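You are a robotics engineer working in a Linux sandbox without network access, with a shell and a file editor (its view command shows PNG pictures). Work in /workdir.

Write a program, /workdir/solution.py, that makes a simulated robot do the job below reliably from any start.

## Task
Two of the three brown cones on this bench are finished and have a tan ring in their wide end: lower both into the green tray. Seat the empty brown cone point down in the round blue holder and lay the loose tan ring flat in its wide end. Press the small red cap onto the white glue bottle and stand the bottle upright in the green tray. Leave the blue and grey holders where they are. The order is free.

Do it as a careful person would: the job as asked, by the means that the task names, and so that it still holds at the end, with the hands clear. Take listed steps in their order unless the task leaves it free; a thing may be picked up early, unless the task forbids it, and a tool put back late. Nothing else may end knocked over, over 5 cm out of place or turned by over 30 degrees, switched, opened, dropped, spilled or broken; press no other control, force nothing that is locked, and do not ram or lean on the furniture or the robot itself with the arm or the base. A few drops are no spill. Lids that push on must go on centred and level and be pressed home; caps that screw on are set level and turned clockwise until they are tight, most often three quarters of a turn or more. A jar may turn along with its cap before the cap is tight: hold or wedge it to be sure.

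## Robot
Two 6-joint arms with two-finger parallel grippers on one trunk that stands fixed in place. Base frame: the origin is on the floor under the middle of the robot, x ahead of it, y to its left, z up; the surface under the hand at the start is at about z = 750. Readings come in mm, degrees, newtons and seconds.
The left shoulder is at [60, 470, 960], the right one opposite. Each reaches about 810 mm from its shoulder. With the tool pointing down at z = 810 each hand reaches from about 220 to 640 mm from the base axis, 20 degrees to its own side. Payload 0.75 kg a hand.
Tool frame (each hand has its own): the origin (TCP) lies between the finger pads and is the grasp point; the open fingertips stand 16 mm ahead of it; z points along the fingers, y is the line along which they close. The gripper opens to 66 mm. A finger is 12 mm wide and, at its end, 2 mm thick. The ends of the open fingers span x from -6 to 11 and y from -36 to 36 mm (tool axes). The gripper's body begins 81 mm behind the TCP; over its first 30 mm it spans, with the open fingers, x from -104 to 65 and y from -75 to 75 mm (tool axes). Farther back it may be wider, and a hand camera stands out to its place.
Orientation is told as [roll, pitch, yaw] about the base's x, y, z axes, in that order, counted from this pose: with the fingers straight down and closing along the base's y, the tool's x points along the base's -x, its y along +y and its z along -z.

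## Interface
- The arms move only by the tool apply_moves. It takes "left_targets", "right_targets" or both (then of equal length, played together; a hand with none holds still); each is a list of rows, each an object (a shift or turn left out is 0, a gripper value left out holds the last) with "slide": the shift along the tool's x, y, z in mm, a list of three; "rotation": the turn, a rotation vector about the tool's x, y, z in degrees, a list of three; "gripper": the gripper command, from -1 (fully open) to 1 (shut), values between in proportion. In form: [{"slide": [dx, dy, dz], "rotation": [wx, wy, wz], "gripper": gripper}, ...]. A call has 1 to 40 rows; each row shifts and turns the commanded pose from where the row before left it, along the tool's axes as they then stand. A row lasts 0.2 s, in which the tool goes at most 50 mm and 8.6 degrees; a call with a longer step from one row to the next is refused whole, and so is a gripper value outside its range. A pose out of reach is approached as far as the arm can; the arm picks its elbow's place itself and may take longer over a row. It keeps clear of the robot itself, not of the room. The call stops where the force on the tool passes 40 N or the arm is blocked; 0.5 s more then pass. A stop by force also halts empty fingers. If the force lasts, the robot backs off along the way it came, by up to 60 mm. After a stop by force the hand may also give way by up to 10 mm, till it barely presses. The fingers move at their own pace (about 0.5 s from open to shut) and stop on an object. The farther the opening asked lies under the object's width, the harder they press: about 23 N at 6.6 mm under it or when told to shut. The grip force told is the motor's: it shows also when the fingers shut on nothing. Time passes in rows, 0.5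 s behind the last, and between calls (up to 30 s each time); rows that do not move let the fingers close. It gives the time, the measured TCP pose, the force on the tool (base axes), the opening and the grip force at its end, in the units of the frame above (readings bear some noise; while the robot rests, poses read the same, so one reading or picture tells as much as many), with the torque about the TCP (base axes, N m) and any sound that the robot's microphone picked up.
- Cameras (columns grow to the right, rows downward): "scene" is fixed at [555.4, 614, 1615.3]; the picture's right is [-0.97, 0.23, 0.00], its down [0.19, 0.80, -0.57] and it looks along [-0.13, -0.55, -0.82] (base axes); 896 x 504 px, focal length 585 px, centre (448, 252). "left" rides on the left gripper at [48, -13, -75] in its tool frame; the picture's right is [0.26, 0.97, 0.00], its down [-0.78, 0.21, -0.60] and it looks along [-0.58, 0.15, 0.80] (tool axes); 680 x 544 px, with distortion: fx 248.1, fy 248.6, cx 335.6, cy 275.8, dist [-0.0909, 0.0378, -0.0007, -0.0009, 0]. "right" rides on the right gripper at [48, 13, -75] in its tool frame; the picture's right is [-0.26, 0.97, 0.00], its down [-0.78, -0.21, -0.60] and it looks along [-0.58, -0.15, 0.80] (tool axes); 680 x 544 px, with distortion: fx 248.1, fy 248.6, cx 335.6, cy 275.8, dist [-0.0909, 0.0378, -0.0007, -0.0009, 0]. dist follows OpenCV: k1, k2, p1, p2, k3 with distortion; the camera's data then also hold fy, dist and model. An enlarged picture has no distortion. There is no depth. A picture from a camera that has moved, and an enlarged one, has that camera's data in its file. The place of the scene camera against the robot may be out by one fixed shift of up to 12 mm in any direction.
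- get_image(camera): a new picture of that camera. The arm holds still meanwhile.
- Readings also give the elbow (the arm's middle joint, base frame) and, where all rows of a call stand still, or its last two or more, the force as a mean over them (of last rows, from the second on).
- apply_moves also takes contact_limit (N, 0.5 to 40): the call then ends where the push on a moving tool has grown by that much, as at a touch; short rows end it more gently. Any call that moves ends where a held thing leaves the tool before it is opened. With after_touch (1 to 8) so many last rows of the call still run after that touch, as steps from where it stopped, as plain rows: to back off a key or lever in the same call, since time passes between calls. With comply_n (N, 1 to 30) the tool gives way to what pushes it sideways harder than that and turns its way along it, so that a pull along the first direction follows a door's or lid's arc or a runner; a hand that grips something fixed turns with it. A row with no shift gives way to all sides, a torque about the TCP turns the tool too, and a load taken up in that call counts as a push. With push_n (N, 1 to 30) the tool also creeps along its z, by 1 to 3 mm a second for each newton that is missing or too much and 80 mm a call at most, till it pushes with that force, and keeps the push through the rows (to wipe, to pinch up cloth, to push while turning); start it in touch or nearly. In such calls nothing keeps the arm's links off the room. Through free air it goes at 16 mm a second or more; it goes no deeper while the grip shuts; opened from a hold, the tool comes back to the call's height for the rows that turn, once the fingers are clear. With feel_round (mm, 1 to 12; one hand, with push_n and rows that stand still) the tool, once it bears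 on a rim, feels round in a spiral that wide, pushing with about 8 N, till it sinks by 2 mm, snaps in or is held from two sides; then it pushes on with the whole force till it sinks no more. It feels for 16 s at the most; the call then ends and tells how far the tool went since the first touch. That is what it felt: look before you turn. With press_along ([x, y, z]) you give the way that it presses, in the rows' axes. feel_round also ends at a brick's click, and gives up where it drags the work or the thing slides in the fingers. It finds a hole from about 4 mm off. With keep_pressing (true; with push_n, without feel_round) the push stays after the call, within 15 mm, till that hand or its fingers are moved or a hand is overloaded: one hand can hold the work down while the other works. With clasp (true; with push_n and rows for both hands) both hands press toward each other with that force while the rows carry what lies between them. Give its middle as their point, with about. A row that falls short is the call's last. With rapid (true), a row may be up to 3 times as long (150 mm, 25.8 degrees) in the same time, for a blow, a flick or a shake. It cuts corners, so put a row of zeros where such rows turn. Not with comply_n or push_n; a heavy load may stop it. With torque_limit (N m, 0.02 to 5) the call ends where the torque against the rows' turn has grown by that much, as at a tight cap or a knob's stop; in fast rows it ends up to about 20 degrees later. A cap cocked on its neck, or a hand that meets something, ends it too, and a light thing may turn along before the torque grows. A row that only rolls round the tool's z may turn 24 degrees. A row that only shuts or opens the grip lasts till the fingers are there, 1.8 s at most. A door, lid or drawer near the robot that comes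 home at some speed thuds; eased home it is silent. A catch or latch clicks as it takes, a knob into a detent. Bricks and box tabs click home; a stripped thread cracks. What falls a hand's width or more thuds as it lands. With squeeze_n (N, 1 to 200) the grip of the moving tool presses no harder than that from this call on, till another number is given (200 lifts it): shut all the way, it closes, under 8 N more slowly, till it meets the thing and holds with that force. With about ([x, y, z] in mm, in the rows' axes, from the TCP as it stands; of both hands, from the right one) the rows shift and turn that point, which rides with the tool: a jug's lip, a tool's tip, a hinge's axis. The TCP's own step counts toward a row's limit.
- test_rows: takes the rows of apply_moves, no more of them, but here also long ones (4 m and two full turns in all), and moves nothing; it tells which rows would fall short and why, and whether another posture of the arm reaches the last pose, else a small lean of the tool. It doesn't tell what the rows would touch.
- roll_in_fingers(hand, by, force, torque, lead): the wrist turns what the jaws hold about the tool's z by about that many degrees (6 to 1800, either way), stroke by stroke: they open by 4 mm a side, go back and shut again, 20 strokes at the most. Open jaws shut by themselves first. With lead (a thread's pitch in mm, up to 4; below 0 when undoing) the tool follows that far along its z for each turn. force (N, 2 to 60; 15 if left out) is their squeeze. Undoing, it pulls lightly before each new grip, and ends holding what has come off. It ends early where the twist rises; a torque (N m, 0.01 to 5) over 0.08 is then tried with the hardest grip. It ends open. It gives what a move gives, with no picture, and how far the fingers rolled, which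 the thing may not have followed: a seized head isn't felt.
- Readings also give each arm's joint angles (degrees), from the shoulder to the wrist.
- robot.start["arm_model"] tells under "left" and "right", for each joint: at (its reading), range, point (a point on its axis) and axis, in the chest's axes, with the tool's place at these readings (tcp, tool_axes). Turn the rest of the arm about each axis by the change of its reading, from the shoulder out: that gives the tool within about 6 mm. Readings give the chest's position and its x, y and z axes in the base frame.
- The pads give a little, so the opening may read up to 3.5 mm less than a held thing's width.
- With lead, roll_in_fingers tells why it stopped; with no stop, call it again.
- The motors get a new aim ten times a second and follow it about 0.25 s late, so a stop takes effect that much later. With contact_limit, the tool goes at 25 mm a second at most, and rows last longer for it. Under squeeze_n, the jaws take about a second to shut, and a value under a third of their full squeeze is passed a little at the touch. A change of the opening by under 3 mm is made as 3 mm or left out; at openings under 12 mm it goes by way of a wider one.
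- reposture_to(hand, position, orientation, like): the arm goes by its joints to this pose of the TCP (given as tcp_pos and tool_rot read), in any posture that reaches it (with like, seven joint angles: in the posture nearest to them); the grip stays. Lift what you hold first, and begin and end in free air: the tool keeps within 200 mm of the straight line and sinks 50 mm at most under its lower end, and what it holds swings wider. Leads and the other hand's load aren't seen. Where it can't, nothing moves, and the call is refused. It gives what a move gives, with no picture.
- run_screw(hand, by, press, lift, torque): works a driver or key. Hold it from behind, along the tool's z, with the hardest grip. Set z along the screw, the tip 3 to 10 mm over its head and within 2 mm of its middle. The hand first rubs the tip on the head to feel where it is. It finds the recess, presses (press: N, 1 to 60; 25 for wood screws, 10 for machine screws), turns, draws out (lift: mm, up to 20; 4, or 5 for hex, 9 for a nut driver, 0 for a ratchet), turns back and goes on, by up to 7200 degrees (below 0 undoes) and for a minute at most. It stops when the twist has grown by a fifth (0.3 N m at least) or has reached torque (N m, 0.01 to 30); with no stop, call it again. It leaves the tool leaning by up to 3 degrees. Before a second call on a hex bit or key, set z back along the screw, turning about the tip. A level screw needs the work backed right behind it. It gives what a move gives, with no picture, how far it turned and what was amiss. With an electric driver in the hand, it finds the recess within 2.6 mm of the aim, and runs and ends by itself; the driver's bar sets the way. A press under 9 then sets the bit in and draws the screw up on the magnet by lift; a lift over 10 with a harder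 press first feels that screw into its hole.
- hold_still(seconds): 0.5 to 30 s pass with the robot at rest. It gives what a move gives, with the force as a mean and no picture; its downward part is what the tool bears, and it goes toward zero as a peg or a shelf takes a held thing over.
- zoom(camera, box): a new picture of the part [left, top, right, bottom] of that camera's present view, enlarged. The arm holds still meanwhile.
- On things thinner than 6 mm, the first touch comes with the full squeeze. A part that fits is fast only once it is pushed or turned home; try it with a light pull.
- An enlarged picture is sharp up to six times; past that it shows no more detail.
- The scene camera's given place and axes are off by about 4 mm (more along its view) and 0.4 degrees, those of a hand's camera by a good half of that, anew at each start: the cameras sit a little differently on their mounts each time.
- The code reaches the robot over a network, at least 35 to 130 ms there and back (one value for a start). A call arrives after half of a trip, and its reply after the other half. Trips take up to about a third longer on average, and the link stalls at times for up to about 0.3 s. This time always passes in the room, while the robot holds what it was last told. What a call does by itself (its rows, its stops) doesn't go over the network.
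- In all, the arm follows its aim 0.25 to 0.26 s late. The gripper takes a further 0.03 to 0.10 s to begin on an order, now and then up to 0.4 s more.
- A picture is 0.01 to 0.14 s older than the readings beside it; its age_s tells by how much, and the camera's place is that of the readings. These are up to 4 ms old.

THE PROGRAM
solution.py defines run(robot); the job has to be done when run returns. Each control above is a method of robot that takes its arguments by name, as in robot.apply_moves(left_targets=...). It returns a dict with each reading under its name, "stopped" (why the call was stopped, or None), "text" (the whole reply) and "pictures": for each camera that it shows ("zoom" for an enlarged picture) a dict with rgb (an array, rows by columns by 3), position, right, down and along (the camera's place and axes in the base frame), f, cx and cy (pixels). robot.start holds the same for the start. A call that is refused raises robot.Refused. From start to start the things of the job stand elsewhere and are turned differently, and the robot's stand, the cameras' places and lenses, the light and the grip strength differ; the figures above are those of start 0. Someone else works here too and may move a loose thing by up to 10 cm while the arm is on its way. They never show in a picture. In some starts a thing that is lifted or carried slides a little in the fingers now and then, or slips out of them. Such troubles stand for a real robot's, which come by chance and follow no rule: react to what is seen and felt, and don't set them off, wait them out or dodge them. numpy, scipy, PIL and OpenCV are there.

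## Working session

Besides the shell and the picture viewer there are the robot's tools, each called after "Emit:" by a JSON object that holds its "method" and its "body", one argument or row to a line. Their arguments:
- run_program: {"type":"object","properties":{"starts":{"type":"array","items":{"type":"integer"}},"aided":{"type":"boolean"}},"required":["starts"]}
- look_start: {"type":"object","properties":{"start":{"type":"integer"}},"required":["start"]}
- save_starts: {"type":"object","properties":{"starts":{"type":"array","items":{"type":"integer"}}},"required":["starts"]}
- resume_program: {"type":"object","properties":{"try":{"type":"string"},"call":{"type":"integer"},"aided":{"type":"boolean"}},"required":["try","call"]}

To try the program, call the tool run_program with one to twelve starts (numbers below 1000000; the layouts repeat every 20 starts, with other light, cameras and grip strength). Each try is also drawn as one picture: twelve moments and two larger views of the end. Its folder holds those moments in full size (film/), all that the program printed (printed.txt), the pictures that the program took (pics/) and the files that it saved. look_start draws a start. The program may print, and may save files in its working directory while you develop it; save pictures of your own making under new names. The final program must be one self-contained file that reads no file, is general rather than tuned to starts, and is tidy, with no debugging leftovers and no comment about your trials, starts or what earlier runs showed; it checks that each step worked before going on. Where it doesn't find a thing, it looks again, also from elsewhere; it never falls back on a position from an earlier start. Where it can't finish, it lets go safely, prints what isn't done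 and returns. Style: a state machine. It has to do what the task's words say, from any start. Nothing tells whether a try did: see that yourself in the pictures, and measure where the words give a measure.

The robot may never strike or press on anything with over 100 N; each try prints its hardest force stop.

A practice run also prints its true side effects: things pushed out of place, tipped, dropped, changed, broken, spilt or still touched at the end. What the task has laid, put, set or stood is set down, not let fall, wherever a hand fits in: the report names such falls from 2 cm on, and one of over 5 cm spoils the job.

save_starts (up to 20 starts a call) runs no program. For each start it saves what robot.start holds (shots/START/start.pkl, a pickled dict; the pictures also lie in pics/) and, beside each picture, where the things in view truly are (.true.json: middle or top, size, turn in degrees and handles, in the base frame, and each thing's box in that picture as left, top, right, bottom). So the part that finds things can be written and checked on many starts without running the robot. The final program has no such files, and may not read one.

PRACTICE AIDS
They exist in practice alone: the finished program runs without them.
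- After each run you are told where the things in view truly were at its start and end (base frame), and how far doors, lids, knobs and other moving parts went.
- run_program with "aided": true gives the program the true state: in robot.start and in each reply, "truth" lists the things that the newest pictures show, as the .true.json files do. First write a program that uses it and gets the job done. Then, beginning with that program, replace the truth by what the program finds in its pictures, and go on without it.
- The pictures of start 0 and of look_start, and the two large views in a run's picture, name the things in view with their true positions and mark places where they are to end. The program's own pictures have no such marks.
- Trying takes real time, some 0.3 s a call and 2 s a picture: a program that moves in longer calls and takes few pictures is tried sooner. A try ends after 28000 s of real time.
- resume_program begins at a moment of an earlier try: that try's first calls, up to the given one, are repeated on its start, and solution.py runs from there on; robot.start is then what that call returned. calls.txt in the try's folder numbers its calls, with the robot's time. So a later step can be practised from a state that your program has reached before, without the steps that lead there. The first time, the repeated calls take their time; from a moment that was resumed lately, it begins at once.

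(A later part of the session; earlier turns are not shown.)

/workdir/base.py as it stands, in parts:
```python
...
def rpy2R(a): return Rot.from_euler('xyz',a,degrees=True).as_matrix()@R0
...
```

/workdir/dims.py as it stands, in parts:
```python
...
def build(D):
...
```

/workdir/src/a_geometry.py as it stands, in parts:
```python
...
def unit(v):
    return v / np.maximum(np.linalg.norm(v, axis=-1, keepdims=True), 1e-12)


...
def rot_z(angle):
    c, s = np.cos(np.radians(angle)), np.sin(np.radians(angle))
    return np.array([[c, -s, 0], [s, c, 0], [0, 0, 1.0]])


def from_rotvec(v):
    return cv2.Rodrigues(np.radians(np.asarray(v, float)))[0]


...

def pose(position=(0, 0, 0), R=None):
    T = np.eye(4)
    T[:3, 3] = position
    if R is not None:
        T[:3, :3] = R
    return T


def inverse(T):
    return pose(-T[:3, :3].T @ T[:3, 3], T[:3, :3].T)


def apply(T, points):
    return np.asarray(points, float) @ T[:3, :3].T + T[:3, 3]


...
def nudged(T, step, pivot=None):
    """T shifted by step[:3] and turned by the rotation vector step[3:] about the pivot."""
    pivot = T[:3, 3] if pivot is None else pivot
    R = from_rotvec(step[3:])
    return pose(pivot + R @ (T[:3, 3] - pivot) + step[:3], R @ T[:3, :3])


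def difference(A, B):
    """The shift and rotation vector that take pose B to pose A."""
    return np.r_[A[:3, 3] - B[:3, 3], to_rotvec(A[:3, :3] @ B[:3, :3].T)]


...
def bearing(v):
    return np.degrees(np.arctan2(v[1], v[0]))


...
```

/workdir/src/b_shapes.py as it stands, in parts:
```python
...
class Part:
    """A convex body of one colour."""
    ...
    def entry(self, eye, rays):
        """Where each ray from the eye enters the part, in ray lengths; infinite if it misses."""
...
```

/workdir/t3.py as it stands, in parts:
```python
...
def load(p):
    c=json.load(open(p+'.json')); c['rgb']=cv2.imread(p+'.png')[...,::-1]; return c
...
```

View /workdir/pics/m.png

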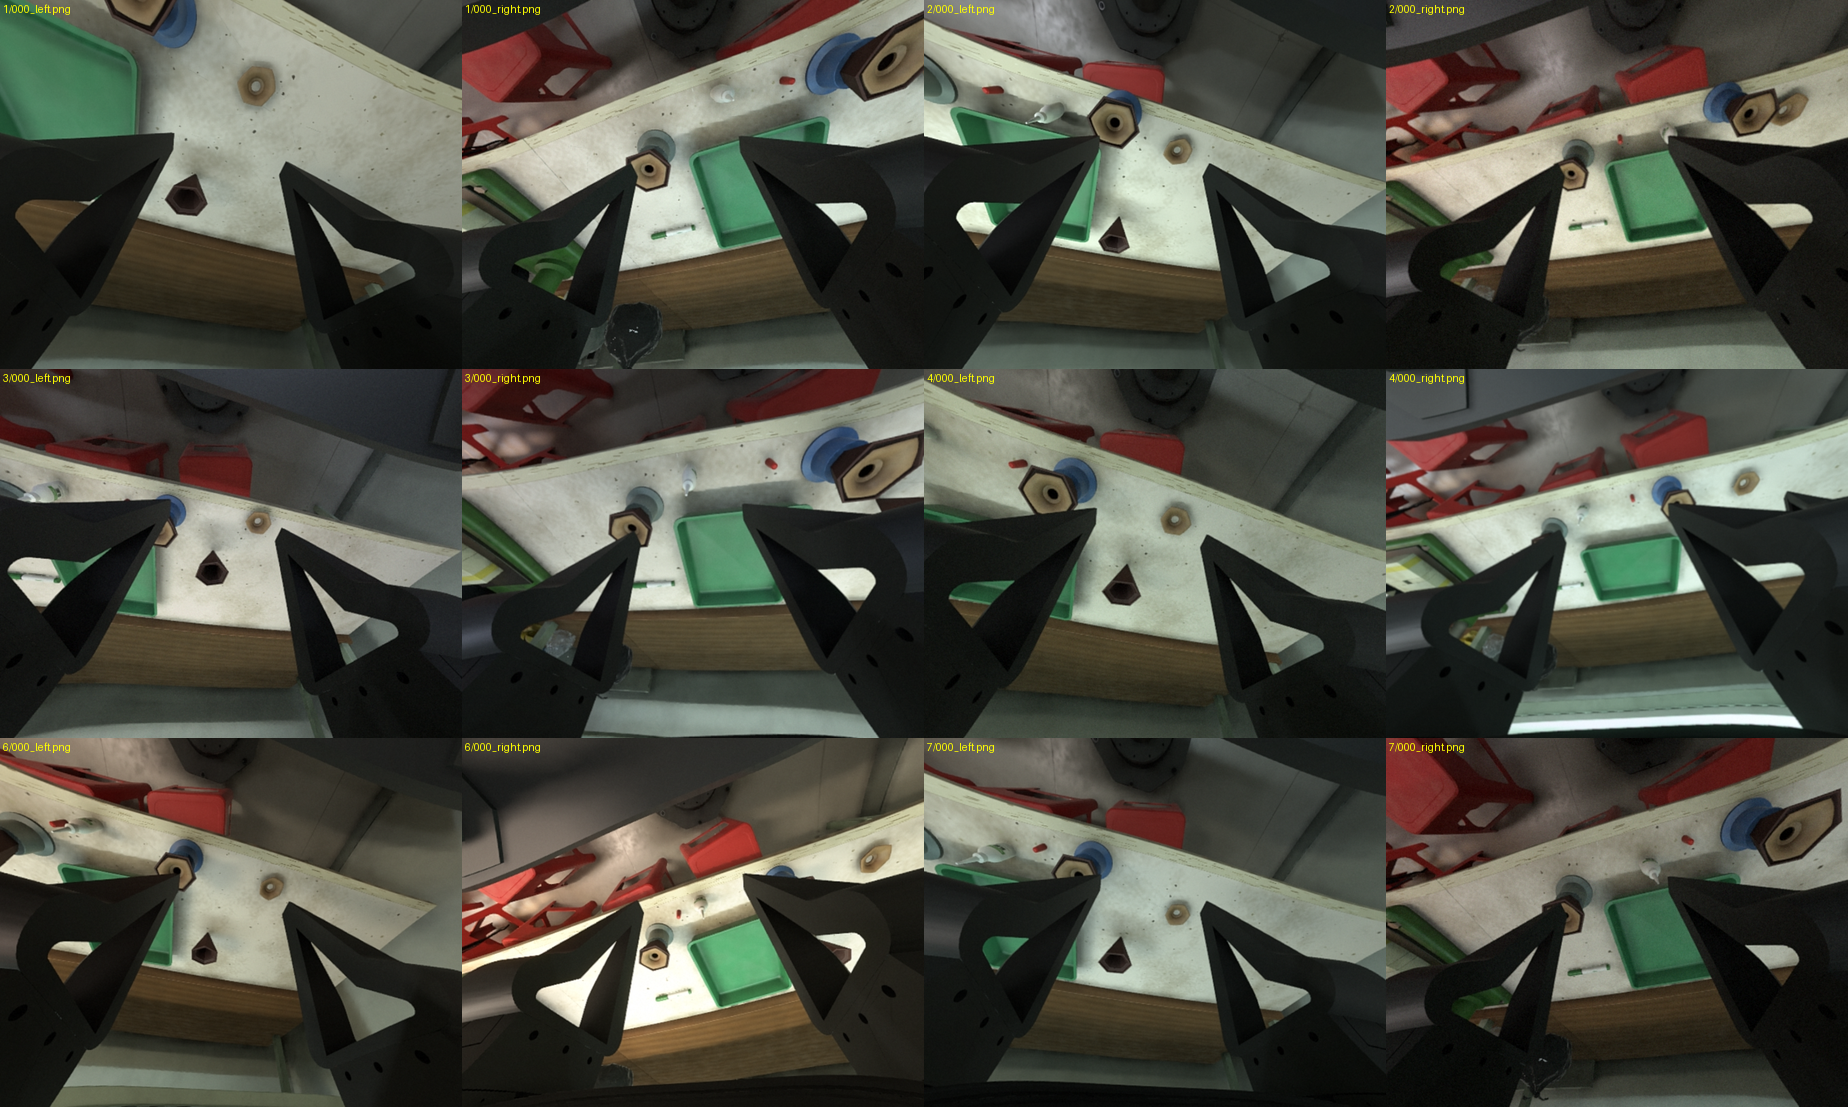

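```bash
cd /workdir; cat >> src/b_shapes.py <<'E'
class Shape:
    """Convex parts, and the two ends of a hole through them if there is one."""

    def __init__(self, parts, hole=None):
        self.parts = parts
        self.hole = Part(parts[0].colour, *hole) if hole else None
        self.hole_ends = hole
        self.points = np.vstack([part.points for part in parts])
        self.height = self.points[:, 2].max()


class Thing:
    """A shape at a pose. Its slack says how far a fit may shift and turn it (base axes)."""

    def __init__(self, name, shape, T, slack=None):
        self.name, self.shape, self.T = name, shape, T
        self.slack = slack
        self.quality = 0.0
        self.seen = 0.0

    @property
    def position(self):
        return self.T[:3, 3]

    @property
    def middle(self):
        return apply(self.T, self.shape.height / 2 * UP)

    @property
    def yaw(self):
        return bearing(self.T[:3, 0])

    def at(self, T, slack=None):
        return Thing(self.name, self.shape, T, slack)


E
cat > src/c_vision.py <<'E'
# ---------------------------------------------------------------- vision

# Ranges of log(red / green), log(blue / green) and log brightness, all against the bench top.
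COLOURS = {
    "brown": ((0.16, 0.95), (-0.28, 0.35), (-3.4, -0.45)),
    "tan": ((0.10, 0.55), (-0.85, -0.13), (-1.9, 0.35)),
    "blue": ((-1.2, -0.14), (0.25, 1.1), (-2.6, 0.2)),
    "green": ((-1.5, -0.30), (-0.55, 0.02), (-2.6, 0.4)),
    "red": ((0.85, 3.0), (-0.5, 0.6), (-3.0, 0.0)),
    "grey": ((-0.2, 0.08), (-0.03, 0.25), (-1.7, -0.15)),
    "white": ((-0.12, 0.16), (-0.06, 0.28), (-1.0, 0.7)),
    "black": ((-0.35, 0.2), (-0.3, 0.5), (-5.0, -0.9)),
}
COLOUR_SOFTNESS = (0.07, 0.07, 0.3)


def sample(image, uv):
    uv = np.asarray(uv, np.float32)
    flat = uv.reshape(len(uv), -1, 2)
    values = cv2.remap(image, flat, None, cv2.INTER_LINEAR, borderMode=cv2.BORDER_REPLICATE)
    return values.reshape(uv.shape[:-1] + image.shape[2:])


def bench_colour(rgb):
    """The colour of the pale bench top, which fills much of any overview."""
    pixels = cv2.blur(rgb, (5, 5))[::3, ::3].reshape(-1, 3).astype(float) + 1
    tint = np.log(pixels / pixels[:, 1:2])
    pale = ((np.abs(tint[:, 0]) < 0.2) & (np.abs(tint[:, 2] + 0.08) < 0.25)
            & (pixels[:, 1] > 90) & (pixels.max(1) < 235))
    if pale.sum() < 200:
        return np.array([160.0, 165.0, 150.0])
    return np.exp(np.median(tint[pale], axis=0)) * np.percentile(pixels[pale, 1], 60)


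class View:
    """A picture with its camera. Blinds are things that only hide others."""

    def __init__(self, picture, white):
        self.rgb = picture["rgb"]
        axes = np.c_[picture["right"], picture["down"], picture["along"]]
        self.T = pose(picture["position"], Rotation.from_matrix(axes).as_matrix())
        self.f = np.array([picture["f"], picture.get("fy", picture["f"])])
        self.c = np.array([picture["cx"], picture["cy"]])
        self.dist = np.array(picture.get("dist", np.zeros(5)), float)
        self.size = np.array(self.rgb.shape[1::-1])
        self.blinds = []
        self.pivot = None
        balanced = (cv2.GaussianBlur(self.rgb.astype(np.float32), (0, 0), 0.7) + 1.5) / white.astype(np.float32)
        self.tone = np.sqrt(balanced)
        logs = np.log(balanced)
        self.features = (logs[..., 0] - logs[..., 1], logs[..., 2] - logs[..., 1], logs[..., 1])
        self.maps = {}

    @property
    def eye(self):
        return self.T[:3, 3]

    def likeness(self, colour, blur=0):
        """For each pixel, from 0 to 1, how well it fits the colour."""
        if (colour, blur) not in self.maps:
            if blur:
                result = cv2.GaussianBlur(self.likeness(colour), (0, 0), blur)
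            else:
                result = np.ones(self.rgb.shape[:2], np.float32)
                for value, (low, high), soft in zip(self.features, COLOURS[colour], COLOUR_SOFTNESS):
                    result *= np.clip(np.minimum(value - low, high - value) / soft + 0.5, 0, 1)
            self.maps[colour, blur] = result
        return self.maps[colour, blur]

    def project(self, points):
        """Pixels of the points, and which of them lie in the picture."""
        q = (points - self.eye) @ self.T[:3, :3]
        xy = q[..., :2] / np.maximum(q[..., 2:], 1.0)
        r2 = (xy ** 2).sum(-1, keepdims=True)
        k1, k2, p1, p2 = self.dist[:4]
        near = np.minimum(r2, 3.0)
        skew = 2 * xy[..., :1] * xy[..., 1:] * [p1, p2] + (r2 + 2 * xy ** 2) * [p2, p1]
        uv = (xy * (1 + k1 * near + k2 * near ** 2) + skew) * self.f + self.c
        inside = (q[..., 2] > 10) & (r2[..., 0] < 3.0) & ((uv > 3) & (uv < self.size - 4)).all(-1)
        return uv, inside

    def rays(self, uv):
        K = np.array([[self.f[0], 0, self.c[0]], [0, self.f[1], self.c[1]], [0, 0, 1]])
        xy = cv2.undistortPoints(np.array(uv, float).reshape(-1, 1, 2), K, self.dist)[:, 0]
        return np.c_[xy, np.ones(len(xy))] @ self.T[:3, :3].T

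    def on_level(self, uv, z):
        rays = self.rays(uv)
        return self.eye + rays * ((z - self.eye[2]) / np.minimum(rays[:, 2], -1e-3))[:, None]


def spread(ends, out, spacing):
    """Evenly spaced points on the edges, each with its edge's outward direction."""
    reach = np.r_[0, np.cumsum(np.linalg.norm(ends[:, 1] - ends[:, 0], axis=1))]
    n = int(np.clip(reach[-1] / spacing, 8, 160))
    at = (np.arange(n) + 0.5) * reach[-1] / n
    k = np.searchsorted(reach, at) - 1
    t = ((at - reach[k]) / (reach[k + 1] - reach[k]))[:, None]
    return ends[k, 0] * (1 - t) + ends[k, 1] * t, out[k]


def hole_edges(shape, eye, spacing):
    """Points round the clear opening of a hole, with directions into the opening."""
    points, outs = [], []
    for rim, other in (shape.hole_ends, shape.hole_ends[::-1]):
        ends = np.stack([rim, np.roll(rim, -1, axis=0)], axis=1)
        out = unit(np.cross(ends[:, 0] - eye, ends[:, 1] - eye))
        out *= np.sign(((rim.mean(0) - rim) * out).sum(1))[:, None]
        p, out = spread(ends, out, spacing / 2)
        across = eye + (p - eye) * (other[0, 2] - eye[2]) / (rim[0, 2] - eye[2] + 1e-9)
        clear = np.linalg.norm(across[:, :2], axis=1) < np.linalg.norm(other[0, :2])
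        points.append(p[clear])
        outs.append(out[clear])
    return np.vstack(points), np.vstack(outs)


class Outline:
    """Points on a thing's outline that the view should show, given what else is there."""

    def __init__(self, view, thing, others=()):
        self.colour = thing.shape.parts[0].colour
        eye = apply(inverse(thing.T), view.eye)
        pixel = np.linalg.norm(thing.middle - view.eye) / view.f[0]
        spacing = max(2.5 * pixel, 1.0)
        points, outs = [], []
        for part in thing.shape.parts:
            ends, out = part.outline(eye)
            if len(ends):
                p, out = spread(ends, out, spacing)
                free = np.ones(len(p), bool)
                for other in thing.shape.parts:
                    if other is not part:
                        free &= np.isinf(other.entry(eye, p + 0.3 * out - eye))
                points.append(p[free])
                outs.append(out[free])
        if thing.shape.hole:
            p, out = hole_edges(thing.shape, eye, spacing)
            points.append(p)
            outs.append(out)
        points = apply(thing.T, np.vstack(points + [np.zeros((0, 3))]))
        outs = np.vstack(outs + [np.zeros((0, 3))]) @ thing.T[:3, :3].T
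        self.total = max(len(points), 1)
        keep = view.project(points)[1]
        points, outs = points[keep], outs[keep]
        self.points, self.outs = points, outs
        self.keep(~self.hidden(view, [o for o in itertools.chain(others, view.blinds) if o is not thing]))
        self.uv = view.project(self.points)[0]
        self.slope = np.stack([view.project(self.points + 0.1 * e)[0] - self.uv for e in np.eye(3)], -1) / 0.1
        along = np.einsum("nij,nj->ni", self.slope, np.cross(self.outs, unit(self.points - view.eye)))
        normal = unit(along[:, ::-1] * [1, -1])
        self.normal = normal * np.sign(np.einsum("ni,nij,nj->n", normal, self.slope, self.outs))[:, None]
        self.pull = np.einsum("ni,nij->nj", self.normal, self.slope)
        self.count = len(self.points)

    def keep(self, which):
        self.points, self.outs = self.points[which], self.outs[which]

    def hidden(self, view, others):
        hidden = np.zeros(len(self.points), bool)
        margin = 2.0 * np.linalg.norm(self.points - view.eye, axis=1, keepdims=True) / view.f[0] * self.outs
        probes = np.vstack([self.points + margin, self.points - margin])
        for other in others:
            back = inverse(other.T)
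            eye = apply(back, view.eye)
            rays = apply(back, probes) - eye
            for part in other.shape.parts:
                limit = np.inf if part.colour == self.colour else 1.0
                hidden |= (part.entry(eye, rays) < limit).reshape(2, -1).any(0)
        return hidden

    def strengths(self, view, reach):
        """Offsets along the normals, and how much the picture looks like this edge at each."""
        offsets = np.arange(-reach - 3, reach + 3.1, 0.5)
        uv = self.uv[:, None] + offsets[:, None] * self.normal[:, None]
        sideways = self.normal[:, None, ::-1] * [1, -1]
        tone = sum(sample(view.tone, uv + k * sideways) for k in (-1, 0, 1)) / 3
        like = sample(view.likeness(self.colour), uv)
        step = np.linalg.norm(tone[:, 7:-5] - tone[:, 5:-7], axis=-1)
        inner = np.maximum(like[:, 2:-10], like[:, :-12])
        outer = np.minimum(like[:, 10:-2], like[:, 12:])
        if self.colour in ("white", "grey"):
            trust = 0.25 + 0.75 * inner
        else:
            trust = inner * (1 - 0.85 * outer)
        return offsets[6:-6], step, trust

    def measure(self, view, reach):
        """How far outward the true edge lies at each point, and how sure that is."""
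        offsets, step, trust = self.strengths(view, reach)
        peak = (step[:, 1:-1] >= step[:, :-2]) & (step[:, 1:-1] > step[:, 2:])
        faint = 0.02 if self.colour in ("white", "grey") else 0.04
        worth = (trust * step ** 2 / (step ** 2 + faint ** 2))[:, 1:-1] * peak
        liking = worth * (step[:, 1:-1] + 0.02) ** 0.3 * np.exp(-0.5 * (offsets[1:-1] / reach) ** 2)
        best, rows = liking.argmax(1), np.arange(self.count)
        before, at, after = (step[rows, best + k] for k in range(3))
        shift = 0.5 * (after - before) / np.maximum(2 * at - before - after, 1e-6)
        return offsets[best + 1] + 0.5 * np.clip(shift, -0.5, 0.5), worth[rows, best]

    def levers(self, pivot):
        """How each point moves along its normal when the thing is nudged about the pivot."""
        return np.c_[self.pull, np.radians(np.cross(self.points - pivot, self.pull))]


def judge(view, thing, others=()):
    """Sets which share of the thing's outline is in sight, and how well the picture bears it out."""
    outline = Outline(view, thing, others)
    thing.seen, thing.quality = outline.count / outline.total, 0.0
    if outline.count >= 6:
        offset, worth = outline.measure(view, 4)
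        allowed = 1.0 + 0.5 * np.linalg.norm(outline.pull, axis=1)
        thing.quality = float(np.mean(np.minimum(1.5 * worth, 1) * np.exp(-(offset / allowed) ** 4)))
    return thing.quality


def fit(view, things, others=(), camera_slack=None, reaches=(8, 5, 3, 3)):
    """Moves the things, and the camera, within their slack until their outlines meet the edges."""
    movers = [t for t in things if t.slack is not None] + ([view] if camera_slack is not None else [])
    slack = np.concatenate([camera_slack if m is view else m.slack for m in movers]) + 1e-6
    moved = np.zeros(len(slack))
    everything = list(things) + [o for o in others if o not in things]
    for reach in reaches:
        rows, offsets, worths, noises = [], [], [], []
        for thing in things:
            outline = Outline(view, thing, everything)
            if outline.count < 6:
                continue
            offset, worth = outline.measure(view, reach)
            row = np.zeros((outline.count, len(movers), 6))
            if thing.slack is not None:
                row[:, movers.index(thing)] = outline.levers(thing.middle)
            if camera_slack is not None:
                row[:, -1] = -outline.levers(view.eye if view.pivot is None else view.pivot)
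            rows.append(row.reshape(outline.count, -1) * slack)
            offsets.append(offset)
            worths.append(worth * min(1.0, 30.0 / outline.count))
            noises.append(0.4 + 0.2 * np.linalg.norm(outline.pull, axis=1))
        if not rows:
            break
        J, offset, worth, noise = (np.concatenate(x) for x in (rows, offsets, worths, noises))
        step = np.zeros(len(slack))
        for width in (reach, reach / 2, reach / 3, reach / 4):
            weight = worth / noise ** 2 / (1 + ((offset - J @ step) / np.maximum(width, noise)) ** 2) ** 2
            step = np.linalg.solve(J.T @ (J * weight[:, None]) + np.eye(len(slack)), J.T @ (weight * offset) - moved)
        moved += step
        for mover, change in zip(movers, (step * slack).reshape(-1, 6)):
            mover.T = nudged(mover.T, change, view.pivot if mover is view else mover.middle)
            if mover is view:
                for blind in view.blinds:
                    blind.T = nudged(blind.T, change, view.pivot)
                view.pivot = None if view.pivot is None else view.pivot + change[:3]
    for thing in things:
        judge(view, thing, everything)


def search(view, things, others, slack, pivot, blurs=(8, 5, 3, 2, 2)):
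    """The common nudge of the things, within the slack, that best lays them on their colours."""
    everything = list(things) + [o for o in others if o not in things]
    outlines = [o for o in (Outline(view, t, everything) for t in things) if o.count >= 6]
    mean, scatter = np.zeros(6), np.eye(6) * 1.2
    if not outlines:
        return mean
    random = np.random.default_rng(0)
    for blur in blurs:
        tries = mean + random.standard_normal((1200, 6)) @ scatter.T
        tries[0] = mean
        steps = tries * slack
        turns = Rotation.from_rotvec(steps[:, 3:], degrees=True).as_matrix()
        score = -0.01 * (tries ** 2).sum(1)
        for outline in outlines:
            some = slice(None, None, max(1, outline.count // 40))
            points = (outline.points[some] - pivot) @ turns.transpose(0, 2, 1) + pivot + steps[:, None, :3]
            uv, inside = view.project(points)
            like, depth = view.likeness(outline.colour, blur), 0.8 * blur * outline.normal[some]
            contrast = (sample(like, uv - depth) - sample(like, uv + depth)) * inside
            score = score + contrast.mean(1) * min(1.0, outline.count / 40)
        best = tries[np.argsort(-score)[:40]]
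        mean = best[:10].mean(0)
        scatter = 1.2 * np.linalg.cholesky(np.cov(best.T) + 1e-4 * np.eye(6))
    return mean * slack


def move_camera(view, change):
    """Nudges the camera and what rides with it."""
    pivot = view.eye if view.pivot is None else view.pivot
    for mover in [view] + view.blinds:
        mover.T = nudged(mover.T, change, pivot)
    view.pivot = None if view.pivot is None else view.pivot + change[:3]


def align(view, things, others, slack):
    """Brings the camera roughly to where the things fall on their colours."""
    pivot = view.eye if view.pivot is None else view.pivot
    step = search(view, things, others, slack, pivot)
    move_camera(view, np.r_[-from_rotvec(-step[3:]) @ step[:3], -step[3:]])


E
cat > lib.py <<'E'
import glob,json,pickle
for _f in ['a_geometry','b_shapes','c_vision']:
    exec(compile(open(f'/workdir/src/{_f}.py').read(),_f,'exec'))
np.set_printoptions(precision=2,suppress=True,linewidth=170)
def loadpic(p):
    c=json.load(open(p+'.json')); c['rgb']=np.ascontiguousarray(cv2.imread(p+'.png')[...,::-1]); return c
def draw(view,things,others=(),s=1,crop=None):
    im=cv2.resize((255*(view.rgb/255.)**0.8).astype(np.uint8),None,fx=s,fy=s,interpolation=cv2.INTER_CUBIC)
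    for t in things:
        o=Outline(view,t,list(things)+list(others))
        if o.count<1: continue
        off,w=o.measure(view,4)
        for uv,d,ww in zip(o.uv,off,w):
            col=(0,255,0) if ww>0.4 and abs(d)<1.5 else (255,0,255)
            x,y=np.round((uv+0.5)*s-0.5).astype(int); im[max(y,0):y+1+(s>1),max(x,0):x+1+(s>1)]=col
    return im
def truth_things(s,S):
    th={}
    for c in ['scene','left','right']:
        for t in json.load(open(f'/workdir/shots/{s}/pics/000_{c}.true.json'))['things']:
            th[(t['name'],tuple(t.get('centre',t.get('top'))))]=t
    out=[]; by=[t['top'][1] for t in th.values() if t['name']=='blue cone holder'][0]
    for t in th.values():
        if 'centre' not in t: continue
        n={'finished cone':'cone','brown cone':'cone','green packing tray':'tray','tan ring':'ring','glue bottle':'bottle','glue bottle cap':'cap'}.get(t['name'])
        if n is None: continue
        T=pose([*t['centre'][:2],t['foot_top_z'][0]],rot_z(t['yaw']))
        out.append(Thing(t['name'],S[n],T))
        if t['name']=='finished cone':
            h='blue' if t['centre'][1]==by else 'grey'
            out.append(Thing(h,S[h],pose([*t['centre'][:2],750])))
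    return out
def tile(ims,cols,path):
    h=max(i.shape[0] for i in ims);w=max(i.shape[1] for i in ims)
    W=np.zeros((h*((len(ims)+cols-1)//cols),w*cols,3),np.uint8)
    for k,i in enumerate(ims): W[(k//cols)*h:(k//cols)*h+i.shape[0],(k%cols)*w:(k%cols)*w+i.shape[1]]=i
    cv2.imwrite(path,W[...,::-1])
E
cat > t5.py <<'E'
from dims import *
import time
S=build(D)
ims=[]
for s in range(20):
    d=pickle.load(open(f'shots/{s}/start.pkl','rb'))
    p=d['pictures']['scene']; v=View(p,bench_colour(p['rgb'])); T0=v.T
    th=truth_things(s,S); t0=time.time()
    sl=np.array([8,8,8,.4,.4,.4])
    align(v,[t for t in th if t.name not in('glue bottle','grey')],th,sl); t1=time.time()
    fit(v,th,camera_slack=sl)
    print(s,difference(v.T,T0),' '.join('%s %.2f/%.1f'%(t.name.split()[-1][:4],t.quality,t.seen) for t in sorted(th,key=lambda t:t.name)),'%.2f %.2f'%(t1-t0,time.time()-t1))
    if s in (0,10):
        c=v.project(np.array([t.middle for t in th]))[0].mean(0).astype(int)
        im=draw(v,th,s=2); y=max(0,2*c[1]-350);x=max(0,2*c[0]-480); ims.append(im[y:y+700,x:x+920])
tile(ims,2,'pics/m.png')
E
python3 t5.py
```

```text
0 [4.23 1.19 9.69 0.37 0.12 0.13] blue 0.98/0.7 cone 0.98/1.0 cone 0.80/0.7 cone 0.85/0.7 bott 0.65/1.0 cap 0.01/0.5 tray 0.08/1.0 grey 0.97/0.7 ring 0.77/1.0 0.37 0.08
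1 [-5.98 -7.    6.82 -0.12 -0.09 -0.5 ] blue 0.95/0.8 cone 0.60/1.0 cone 0.85/0.7 cone 0.86/0.7 bott 0.68/1.0 cap 0.96/1.0 tray 0.12/1.0 grey 0.91/0.6 ring 0.85/1.0 0.29 0.07
2 [ 1.77 -2.28 13.39  0.19  0.17 -0.15] blue 0.91/0.8 cone 0.80/1.0 cone 0.96/0.7 cone 0.92/0.7 bott 0.73/1.0 cap 0.80/1.0 tray 0.11/0.9 grey 0.93/0.7 ring 0.85/1.0 0.29 0.08
3 [ 6.67 -4.34  9.84  0.22 -0.11 -0.27] blue 0.97/0.7 cone 0.98/1.0 cone 0.94/0.7 cone 0.90/0.7 bott 0.68/1.0 cap 0.69/0.5 tray 0.08/1.0 grey 0.97/0.7 ring 0.80/1.0 0.27 0.07
4 [-1.88 -3.19  7.35  0.32  0.12 -0.03] blue 0.94/0.7 cone 0.91/1.0 cone 0.96/0.7 cone 0.81/0.7 bott 0.58/1.0 cap 0.00/0.2 tray 0.06/1.0 grey 0.97/0.8 ring 0.94/1.0 0.29 0.08
5 [-0.76 -6.28  6.35  0.24  0.04 -0.  ] blue 0.96/0.8 cone 0.93/1.0 cone 0.87/0.7 cone 0.85/0.7 bott 0.73/1.0 cap 1.00/1.0 tray 0.09/1.0 grey 0.99/0.6 ring 0.82/1.0 0.33 0.08
6 [ 7.   -6.54  8.3   0.41 -0.29  0.1 ] blue 0.88/0.7 cone 0.96/1.0 cone 0.71/0.7 cone 0.90/0.7 bott 0.71/1.0 cap 0.98/0.8 tray 0.23/1.0 grey 1.00/0.7 ring 0.85/1.0 0.30 0.07
7 [ 1.93  1.83  2.22  0.75 -0.03 -0.39] blue 0.90/0.8 cone 1.00/1.0 cone 0.95/0.7 cone 0.87/0.7 bott 0.74/1.0 cap 0.99/1.0 tray 0.00/1.0 grey 1.00/0.6 ring 0.93/1.0 0.27 0.07
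8 [-3.32  5.43  2.05  0.19  0.03  0.24] blue 0.85/0.7 cone 0.98/1.0 cone 0.89/0.7 cone 0.88/0.7 bott 0.68/1.0 cap 0.99/1.0 tray 0.02/1.0 grey 1.00/0.5 ring 0.87/1.0 0.30 0.08
9 [ 5.84 -5.89  5.67  0.39 -0.38 -0.15] blue 0.89/0.7 cone 0.86/1.0 cone 0.87/0.7 cone 0.97/0.7 bott 0.72/0.7 cap 0.78/1.0 tray 0.09/0.9 grey 0.97/0.7 ring 0.74/1.0 0.28 0.08
10 [ 0.69  4.76 12.13 -0.13 -0.3  -0.41] blue 0.93/0.7 cone 0.69/1.0 cone 0.94/0.7 cone 0.99/0.7 bott 0.76/1.0 cap 0.69/1.0 tray 0.00/0.7 grey 0.99/0.8 ring 0.91/1.0 0.34 0.07
11 [-2.68 -1.57  4.24  0.29 -0.21  0.02] blue 0.94/0.8 cone 0.99/1.0 cone 0.92/0.7 cone 0.80/0.7 bott 0.77/1.0 cap 1.00/1.0 tray 0.03/1.0 grey 0.99/0.5 ring 0.87/1.0 0.31 0.08
12 [ 1.13 -2.23  8.61  0.01  0.03 -0.02] blue 0.91/0.8 cone 0.80/1.0 cone 0.81/0.7 cone 0.80/0.7 bott 0.76/1.0 cap 0.00/0.0 tray 0.25/0.9 grey 0.89/0.7 ring 0.82/1.0 0.26 0.07
13 [  4.09 -11.92   9.55  -0.1    0.28  -0.03] blue 0.97/0.8 cone 0.95/1.0 cone 0.90/0.7 cone 0.99/0.7 bott 0.57/0.9 cap 0.97/1.0 tray 0.03/1.0 grey 0.98/0.7 ring 0.80/1.0 0.29 0.07
14 [-1.54 -9.11  8.27  0.07  0.16  0.03] blue 0.99/0.7 cone 0.94/1.0 cone 0.76/0.7 cone 0.58/0.7 bott 0.70/1.0 cap 0.00/0.0 tray 0.28/1.0 grey 0.90/0.7 ring 0.88/1.0 0.26 0.07
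15 [ 0.64 -0.79 10.87  0.05  0.07  0.25] blue 0.92/0.8 cone 0.88/1.0 cone 0.87/0.7 cone 0.82/0.7 bott 0.82/0.7 cap 0.00/0.0 tray 0.40/0.9 grey 0.88/0.8 ring 0.81/1.0 0.27 0.07
16 [ 3.75 -4.29  5.16  0.08  0.11 -0.31] blue 0.92/0.8 cone 0.92/1.0 cone 0.93/0.7 cone 0.87/0.7 bott 0.59/1.0 cap 0.93/1.0 tray 0.10/1.0 grey 0.97/0.6 ring 0.76/1.0 0.28 0.07
17 [-1.91  0.06  5.52  0.21 -0.38  0.38] blue 0.99/0.7 cone 0.85/1.0 cone 0.92/0.7 cone 0.97/0.7 bott 0.79/1.0 cap 0.44/1.0 tray 0.04/1.0 grey 1.00/0.6 ring 0.76/1.0 0.26 0.07
18 [-1.99 -9.07  1.56  0.42 -0.29  0.17] blue 0.99/0.7 cone 0.99/1.0 cone 0.78/0.7 cone 0.84/0.7 bott 0.76/1.0 cap 0.85/1.0 tray 0.04/1.0 grey 0.92/0.7 ring 0.86/1.0 0.30 0.07
19 [-2.84  4.16  9.52  0.04 -0.45  0.14] blue 0.90/0.8 cone 0.93/1.0 cone 0.94/0.7 cone 0.90/0.7 bott 0.81/1.0 cap 0.77/1.0 tray 0.07/1.0 grey 0.94/0.6 ring 0.94/1.0 0.27 0.07
```

View /workdir/pics/m.png

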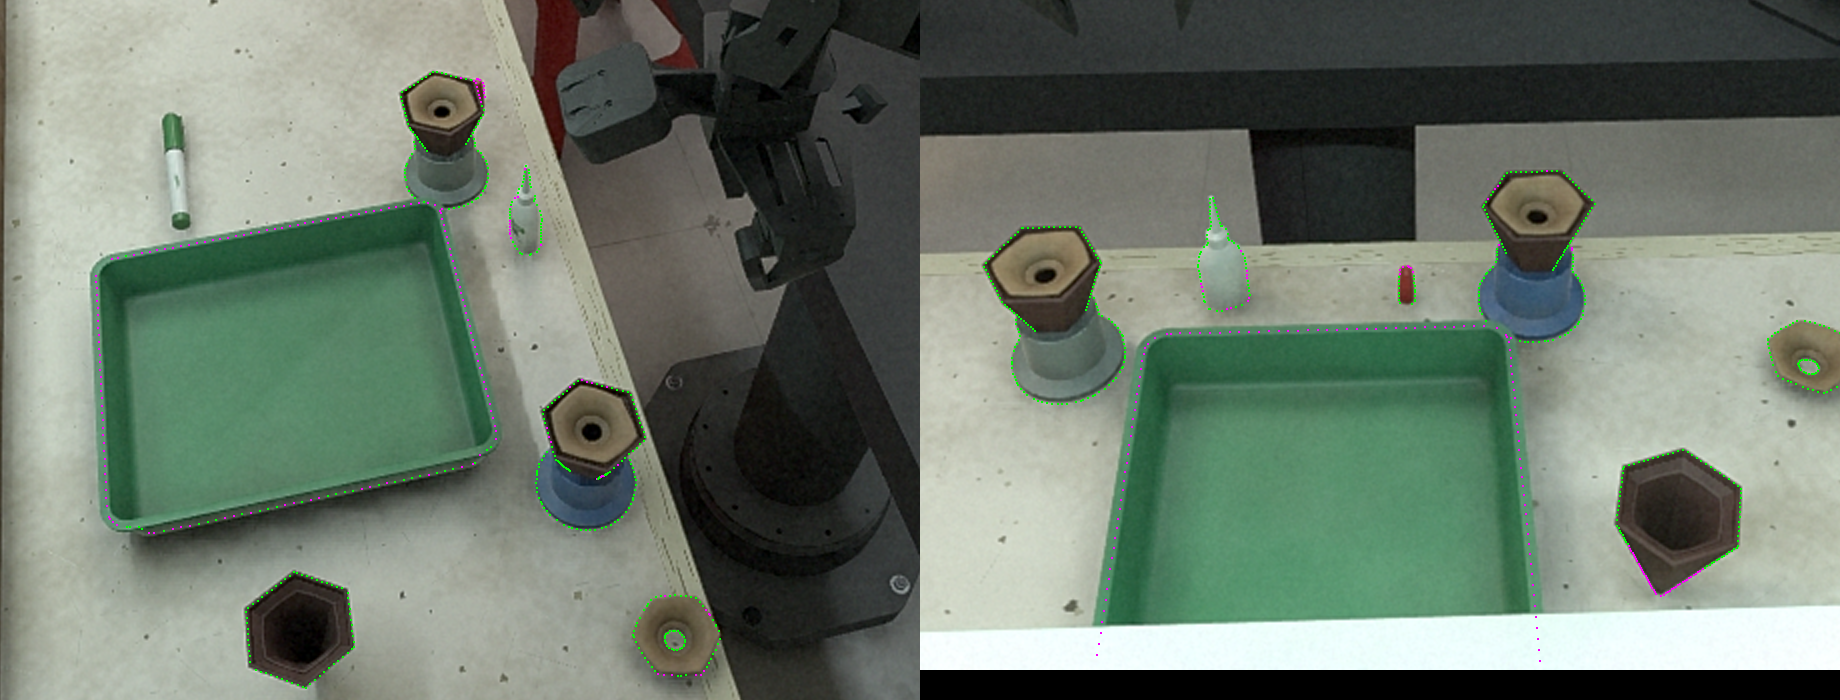

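```bash
cd /workdir; cat > calib.py <<'E'
from dims import *
from scipy.spatial import cKDTree
def calibrate(D,keys,build,views,rounds=4,reach=(6,4,3,3,3,3),prior=3.0,verbose=True):
    """views: list of dict(view, things, slack, blinds?) ; thing.key names its shape"""
    D=dict(D); D0=dict(D)
    for it in range(rounds):
        S=build(D); Sp={k:build({**D,k:D[k]+0.3}) for k in keys}
        H=np.eye(len(keys))/prior**2; g=np.array([(D0[k]-D[k])/prior**2 for k in keys]); res={}
        for V in views:
            v=V['view']; th=V['things']
            for t in th+V.get('others',[]): t.shape=S[t.key]
            al=th+V.get('others',[])
            pv=v.eye if v.pivot is None else v.pivot
            Jc=[];Jd=[];r=[];w=[]
            for t in th:
                o=Outline(v,t,al)
                if o.count<6: continue
                off,wo=o.measure(v,reach[min(it,len(reach)-1)])
                jd=np.zeros((o.count,len(keys)))
                eye=apply(inverse(t.T),v.eye)
                def dense(sh):
                    P=[];
                    for part in sh.parts:
                        e,out=part.outline(eye); P.append((e,out))
                    E_=np.vstack([p[0] for p in P]);O=np.vstack([p[1] for p in P])
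                    if sh.hole:
                        for rim in sh.hole_ends:
                            e=np.stack([rim,np.roll(rim,-1,0)],1); out=unit(np.cross(e[:,0]-eye,e[:,1]-eye)); out*=np.sign(((rim.mean(0)-rim)*out).sum(1))[:,None]
                            E_=np.vstack([E_,e]);O=np.vstack([O,out])
                    p=apply(inverse(t.T),o.points); ou=o.outs@t.T[:3,:3]
                    a=E_[:,0]-eye;b=E_[:,1]-eye; u=unit(p-eye); ua=unit(a);ub=unit(b)
                    d=ub-ua; tt=np.clip(((u[:,None]-ua)*d).sum(-1)/((d*d).sum(-1)+1e-12),0,1)
                    dist=np.linalg.norm(u[:,None]-ua-tt[...,None]*d,axis=-1)+(ou@O.T<0.7)
                    k=dist.argmin(1)
                    return -((p-eye)*O[k]).sum(1)
                for i,k in enumerate(keys):
                    sh=Sp[k][t.key]
                    if np.array_equal(sh.points,t.shape.points) and (not sh.hole or np.array_equal(sh.hole.points,t.shape.hole.points)): continue
                    jd[:,i]=np.clip(dense(sh)/0.3,-2,2)*(o.pull*o.outs).sum(1)
                px=np.linalg.norm(o.pull,axis=1); noise=0.4+0.2*px
                Jc.append(-o.levers(pv)*V['slack']);Jd.append(jd);r.append(off)
                w.append(wo*min(1,40/o.count)/noise**2/(1+(off/(max(1,3-it)*1.5*noise))**2)**2)
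                res.setdefault(t.key,[]).append(np.median(np.abs(off/px)))
            if not r: continue
            Jc,Jd,r,w=map(np.concatenate,(Jc,Jd,r,w))
            mv=difference(v.T,V['T0']); mv[:3]=apply(v.T@inverse(V['T0']),V['p0'])-V['p0']; mv/=V['slack']
            A=Jc.T@(Jc*w[:,None])+np.eye(6);B=Jc.T@(Jd*w[:,None]);a=Jc.T@(w*r)-mv
            Ai=np.linalg.inv(A)
            H+=Jd.T@(Jd*w[:,None])-B.T@Ai@B; g+=Jd.T@(w*r)-B.T@Ai@a
            V['sol']=(Ai,B,a)
        x=np.linalg.solve(H,g); x=np.clip(x,-3,3)
        for V in views:
            if 'sol' in V:
                Ai,B,a=V.pop('sol'); ch=Ai@(a-B@x)*V['slack']
                if V.get('fixblinds'): V['view'].T=nudged(V['view'].T,ch)
                else: move_camera(V['view'],ch)
        for k,dx in zip(keys,x): D[k]=round(float(D[k]+dx),2)
        if verbose: print(it,'step %.2f'%np.abs(x).max(),{k:round(float(np.median(v)),2) for k,v in res.items()})
    sd=np.sqrt(np.diag(np.linalg.inv(H)))
    print(' '.join('%s=%.1f(%.1f)'%(k,D[k],s) for k,s in zip(keys,sd)))
    return D
E
cat > t6.py <<'E'
from calib import *
from base import rpy2R
F=dict(x0=-4,x1=7,tz=16,tt=2,y0=0,xa=-20,xb=24,d=5,e=20,xd=22,xc=-8)
def fb(D):
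    g=type('g',(),D); out={}
    for s in (1,-1):
        P=np.array([[g.x0,g.y0,g.tz],[g.x1,g.y0,g.tz],[g.x0,g.y0+g.tt,g.tz],[g.x1,g.y0+g.tt,g.tz],[g.xa,g.d,-30],[g.xb,g.d,-30],[g.xd,g.e,-30],[g.xc,g.e,-30]])*[1,s,1]
        out[s]=Shape([Part('black',P)])
        B=np.array([[x,y,z] for x,z in ((-28,-20),(31,-20),(-32,-80),(38,-80),(36,-35)) for y in (3,55)])*[1,s,1]
        out['r%d'%s]=Shape([Part('black',B)])
    return out
S=fb(F); views=[]
def add(p,white,T,op):
    v=View(p,white); th=[];ot=[]
    for s in (1,-1):
        t=Thing('f',S[s],T@pose([0,s*op/2,0])); t.key=s; th.append(t)
        t=Thing('r',S['r%d'%s],T@pose([0,s*op/2,0])); t.key='r%d'%s; ot.append(t)
    views.append(dict(view=v,things=th,others=ot,slack=np.array([2.2]*3+[.2]*3),T0=v.T,p0=v.eye,fixblinds=True,Tt=T))
    fit(v,th,ot,camera_slack=views[-1]['slack'],reaches=(20,12,8,5))
for s in range(20):
    d=pickle.load(open(f'shots/{s}/start.pkl','rb'))
    for h in ('left','right'):
        p=d['pictures'][h]; add(p,bench_colour(p['rgb']),pose(d[h+'_tcp_pos'],rpy2R(d[h+'_tool_rot'])),66)
F=calibrate(F,['x0','x1','tz','tt','y0','xa','xb','d','e','xd'],fb,views,rounds=8,reach=(12,8,8,5,5,3),prior=6)
C=np.array([difference(inverse(V['Tt'])@V['view'].T,inverse(V['Tt'])@V['T0']) for V in views])
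print(C[0::2].mean(0),C[1::2].mean(0),C.std(0))
print(np.mean([(inverse(V['Tt'])@V['T0']) for V in views[0::2]],0).round(4).tolist())
print(np.mean([(inverse(V['Tt'])@V['T0']) for V in views[1::2]],0).round(4).tolist())
tile([draw(V['view'],V['things'],V['others'])[140:] for V in views[:6]],3,'pics/m.png')
E
python3 t6.py
```

```text
0 step 3.00 {1: 0.22, -1: 0.25}
1 step 3.00 {1: 0.41, -1: 0.37}
2 step 1.72 {1: 0.09, -1: 0.08}
3 step 1.34 {1: 0.04, -1: 0.05}
4 step 0.71 {1: 0.03, -1: 0.04}
5 step 0.36 {1: 0.03, -1: 0.04}
6 step 1.01 {1: 0.03, -1: 0.04}
7 step 0.67 {1: 0.03, -1: 0.04}
x0=1.1(1.1) x1=10.4(0.9) tz=12.8(1.9) tt=1.6(0.2) y0=-1.3(0.7) xa=-13.5(1.7) xb=22.0(0.4) d=2.5(0.9) e=21.1(2.1) xd=18.4(0.7)
[ 0.05  0.42  0.11  0.02  0.   -0.06] [-0.19 -0.2  -0.07 -0.03 -0.    0.06] [2.05 1.45 1.86 0.09 0.03 0.14]
[[0.2561, -0.7758, -0.5766, 47.7423], [0.9666, 0.2056, 0.1527, -12.4681], [0.0, -0.5965, 0.8026, -74.7229], [0.0, 0.0, 0.0, 1.0]]
[[-0.2559, -0.7758, -0.5768, 47.8675], [0.9667, -0.2053, -0.1527, 12.5137], [0.0001, -0.5966, 0.8025, -74.49], [0.0, 0.0, 0.0, 1.0]]
```

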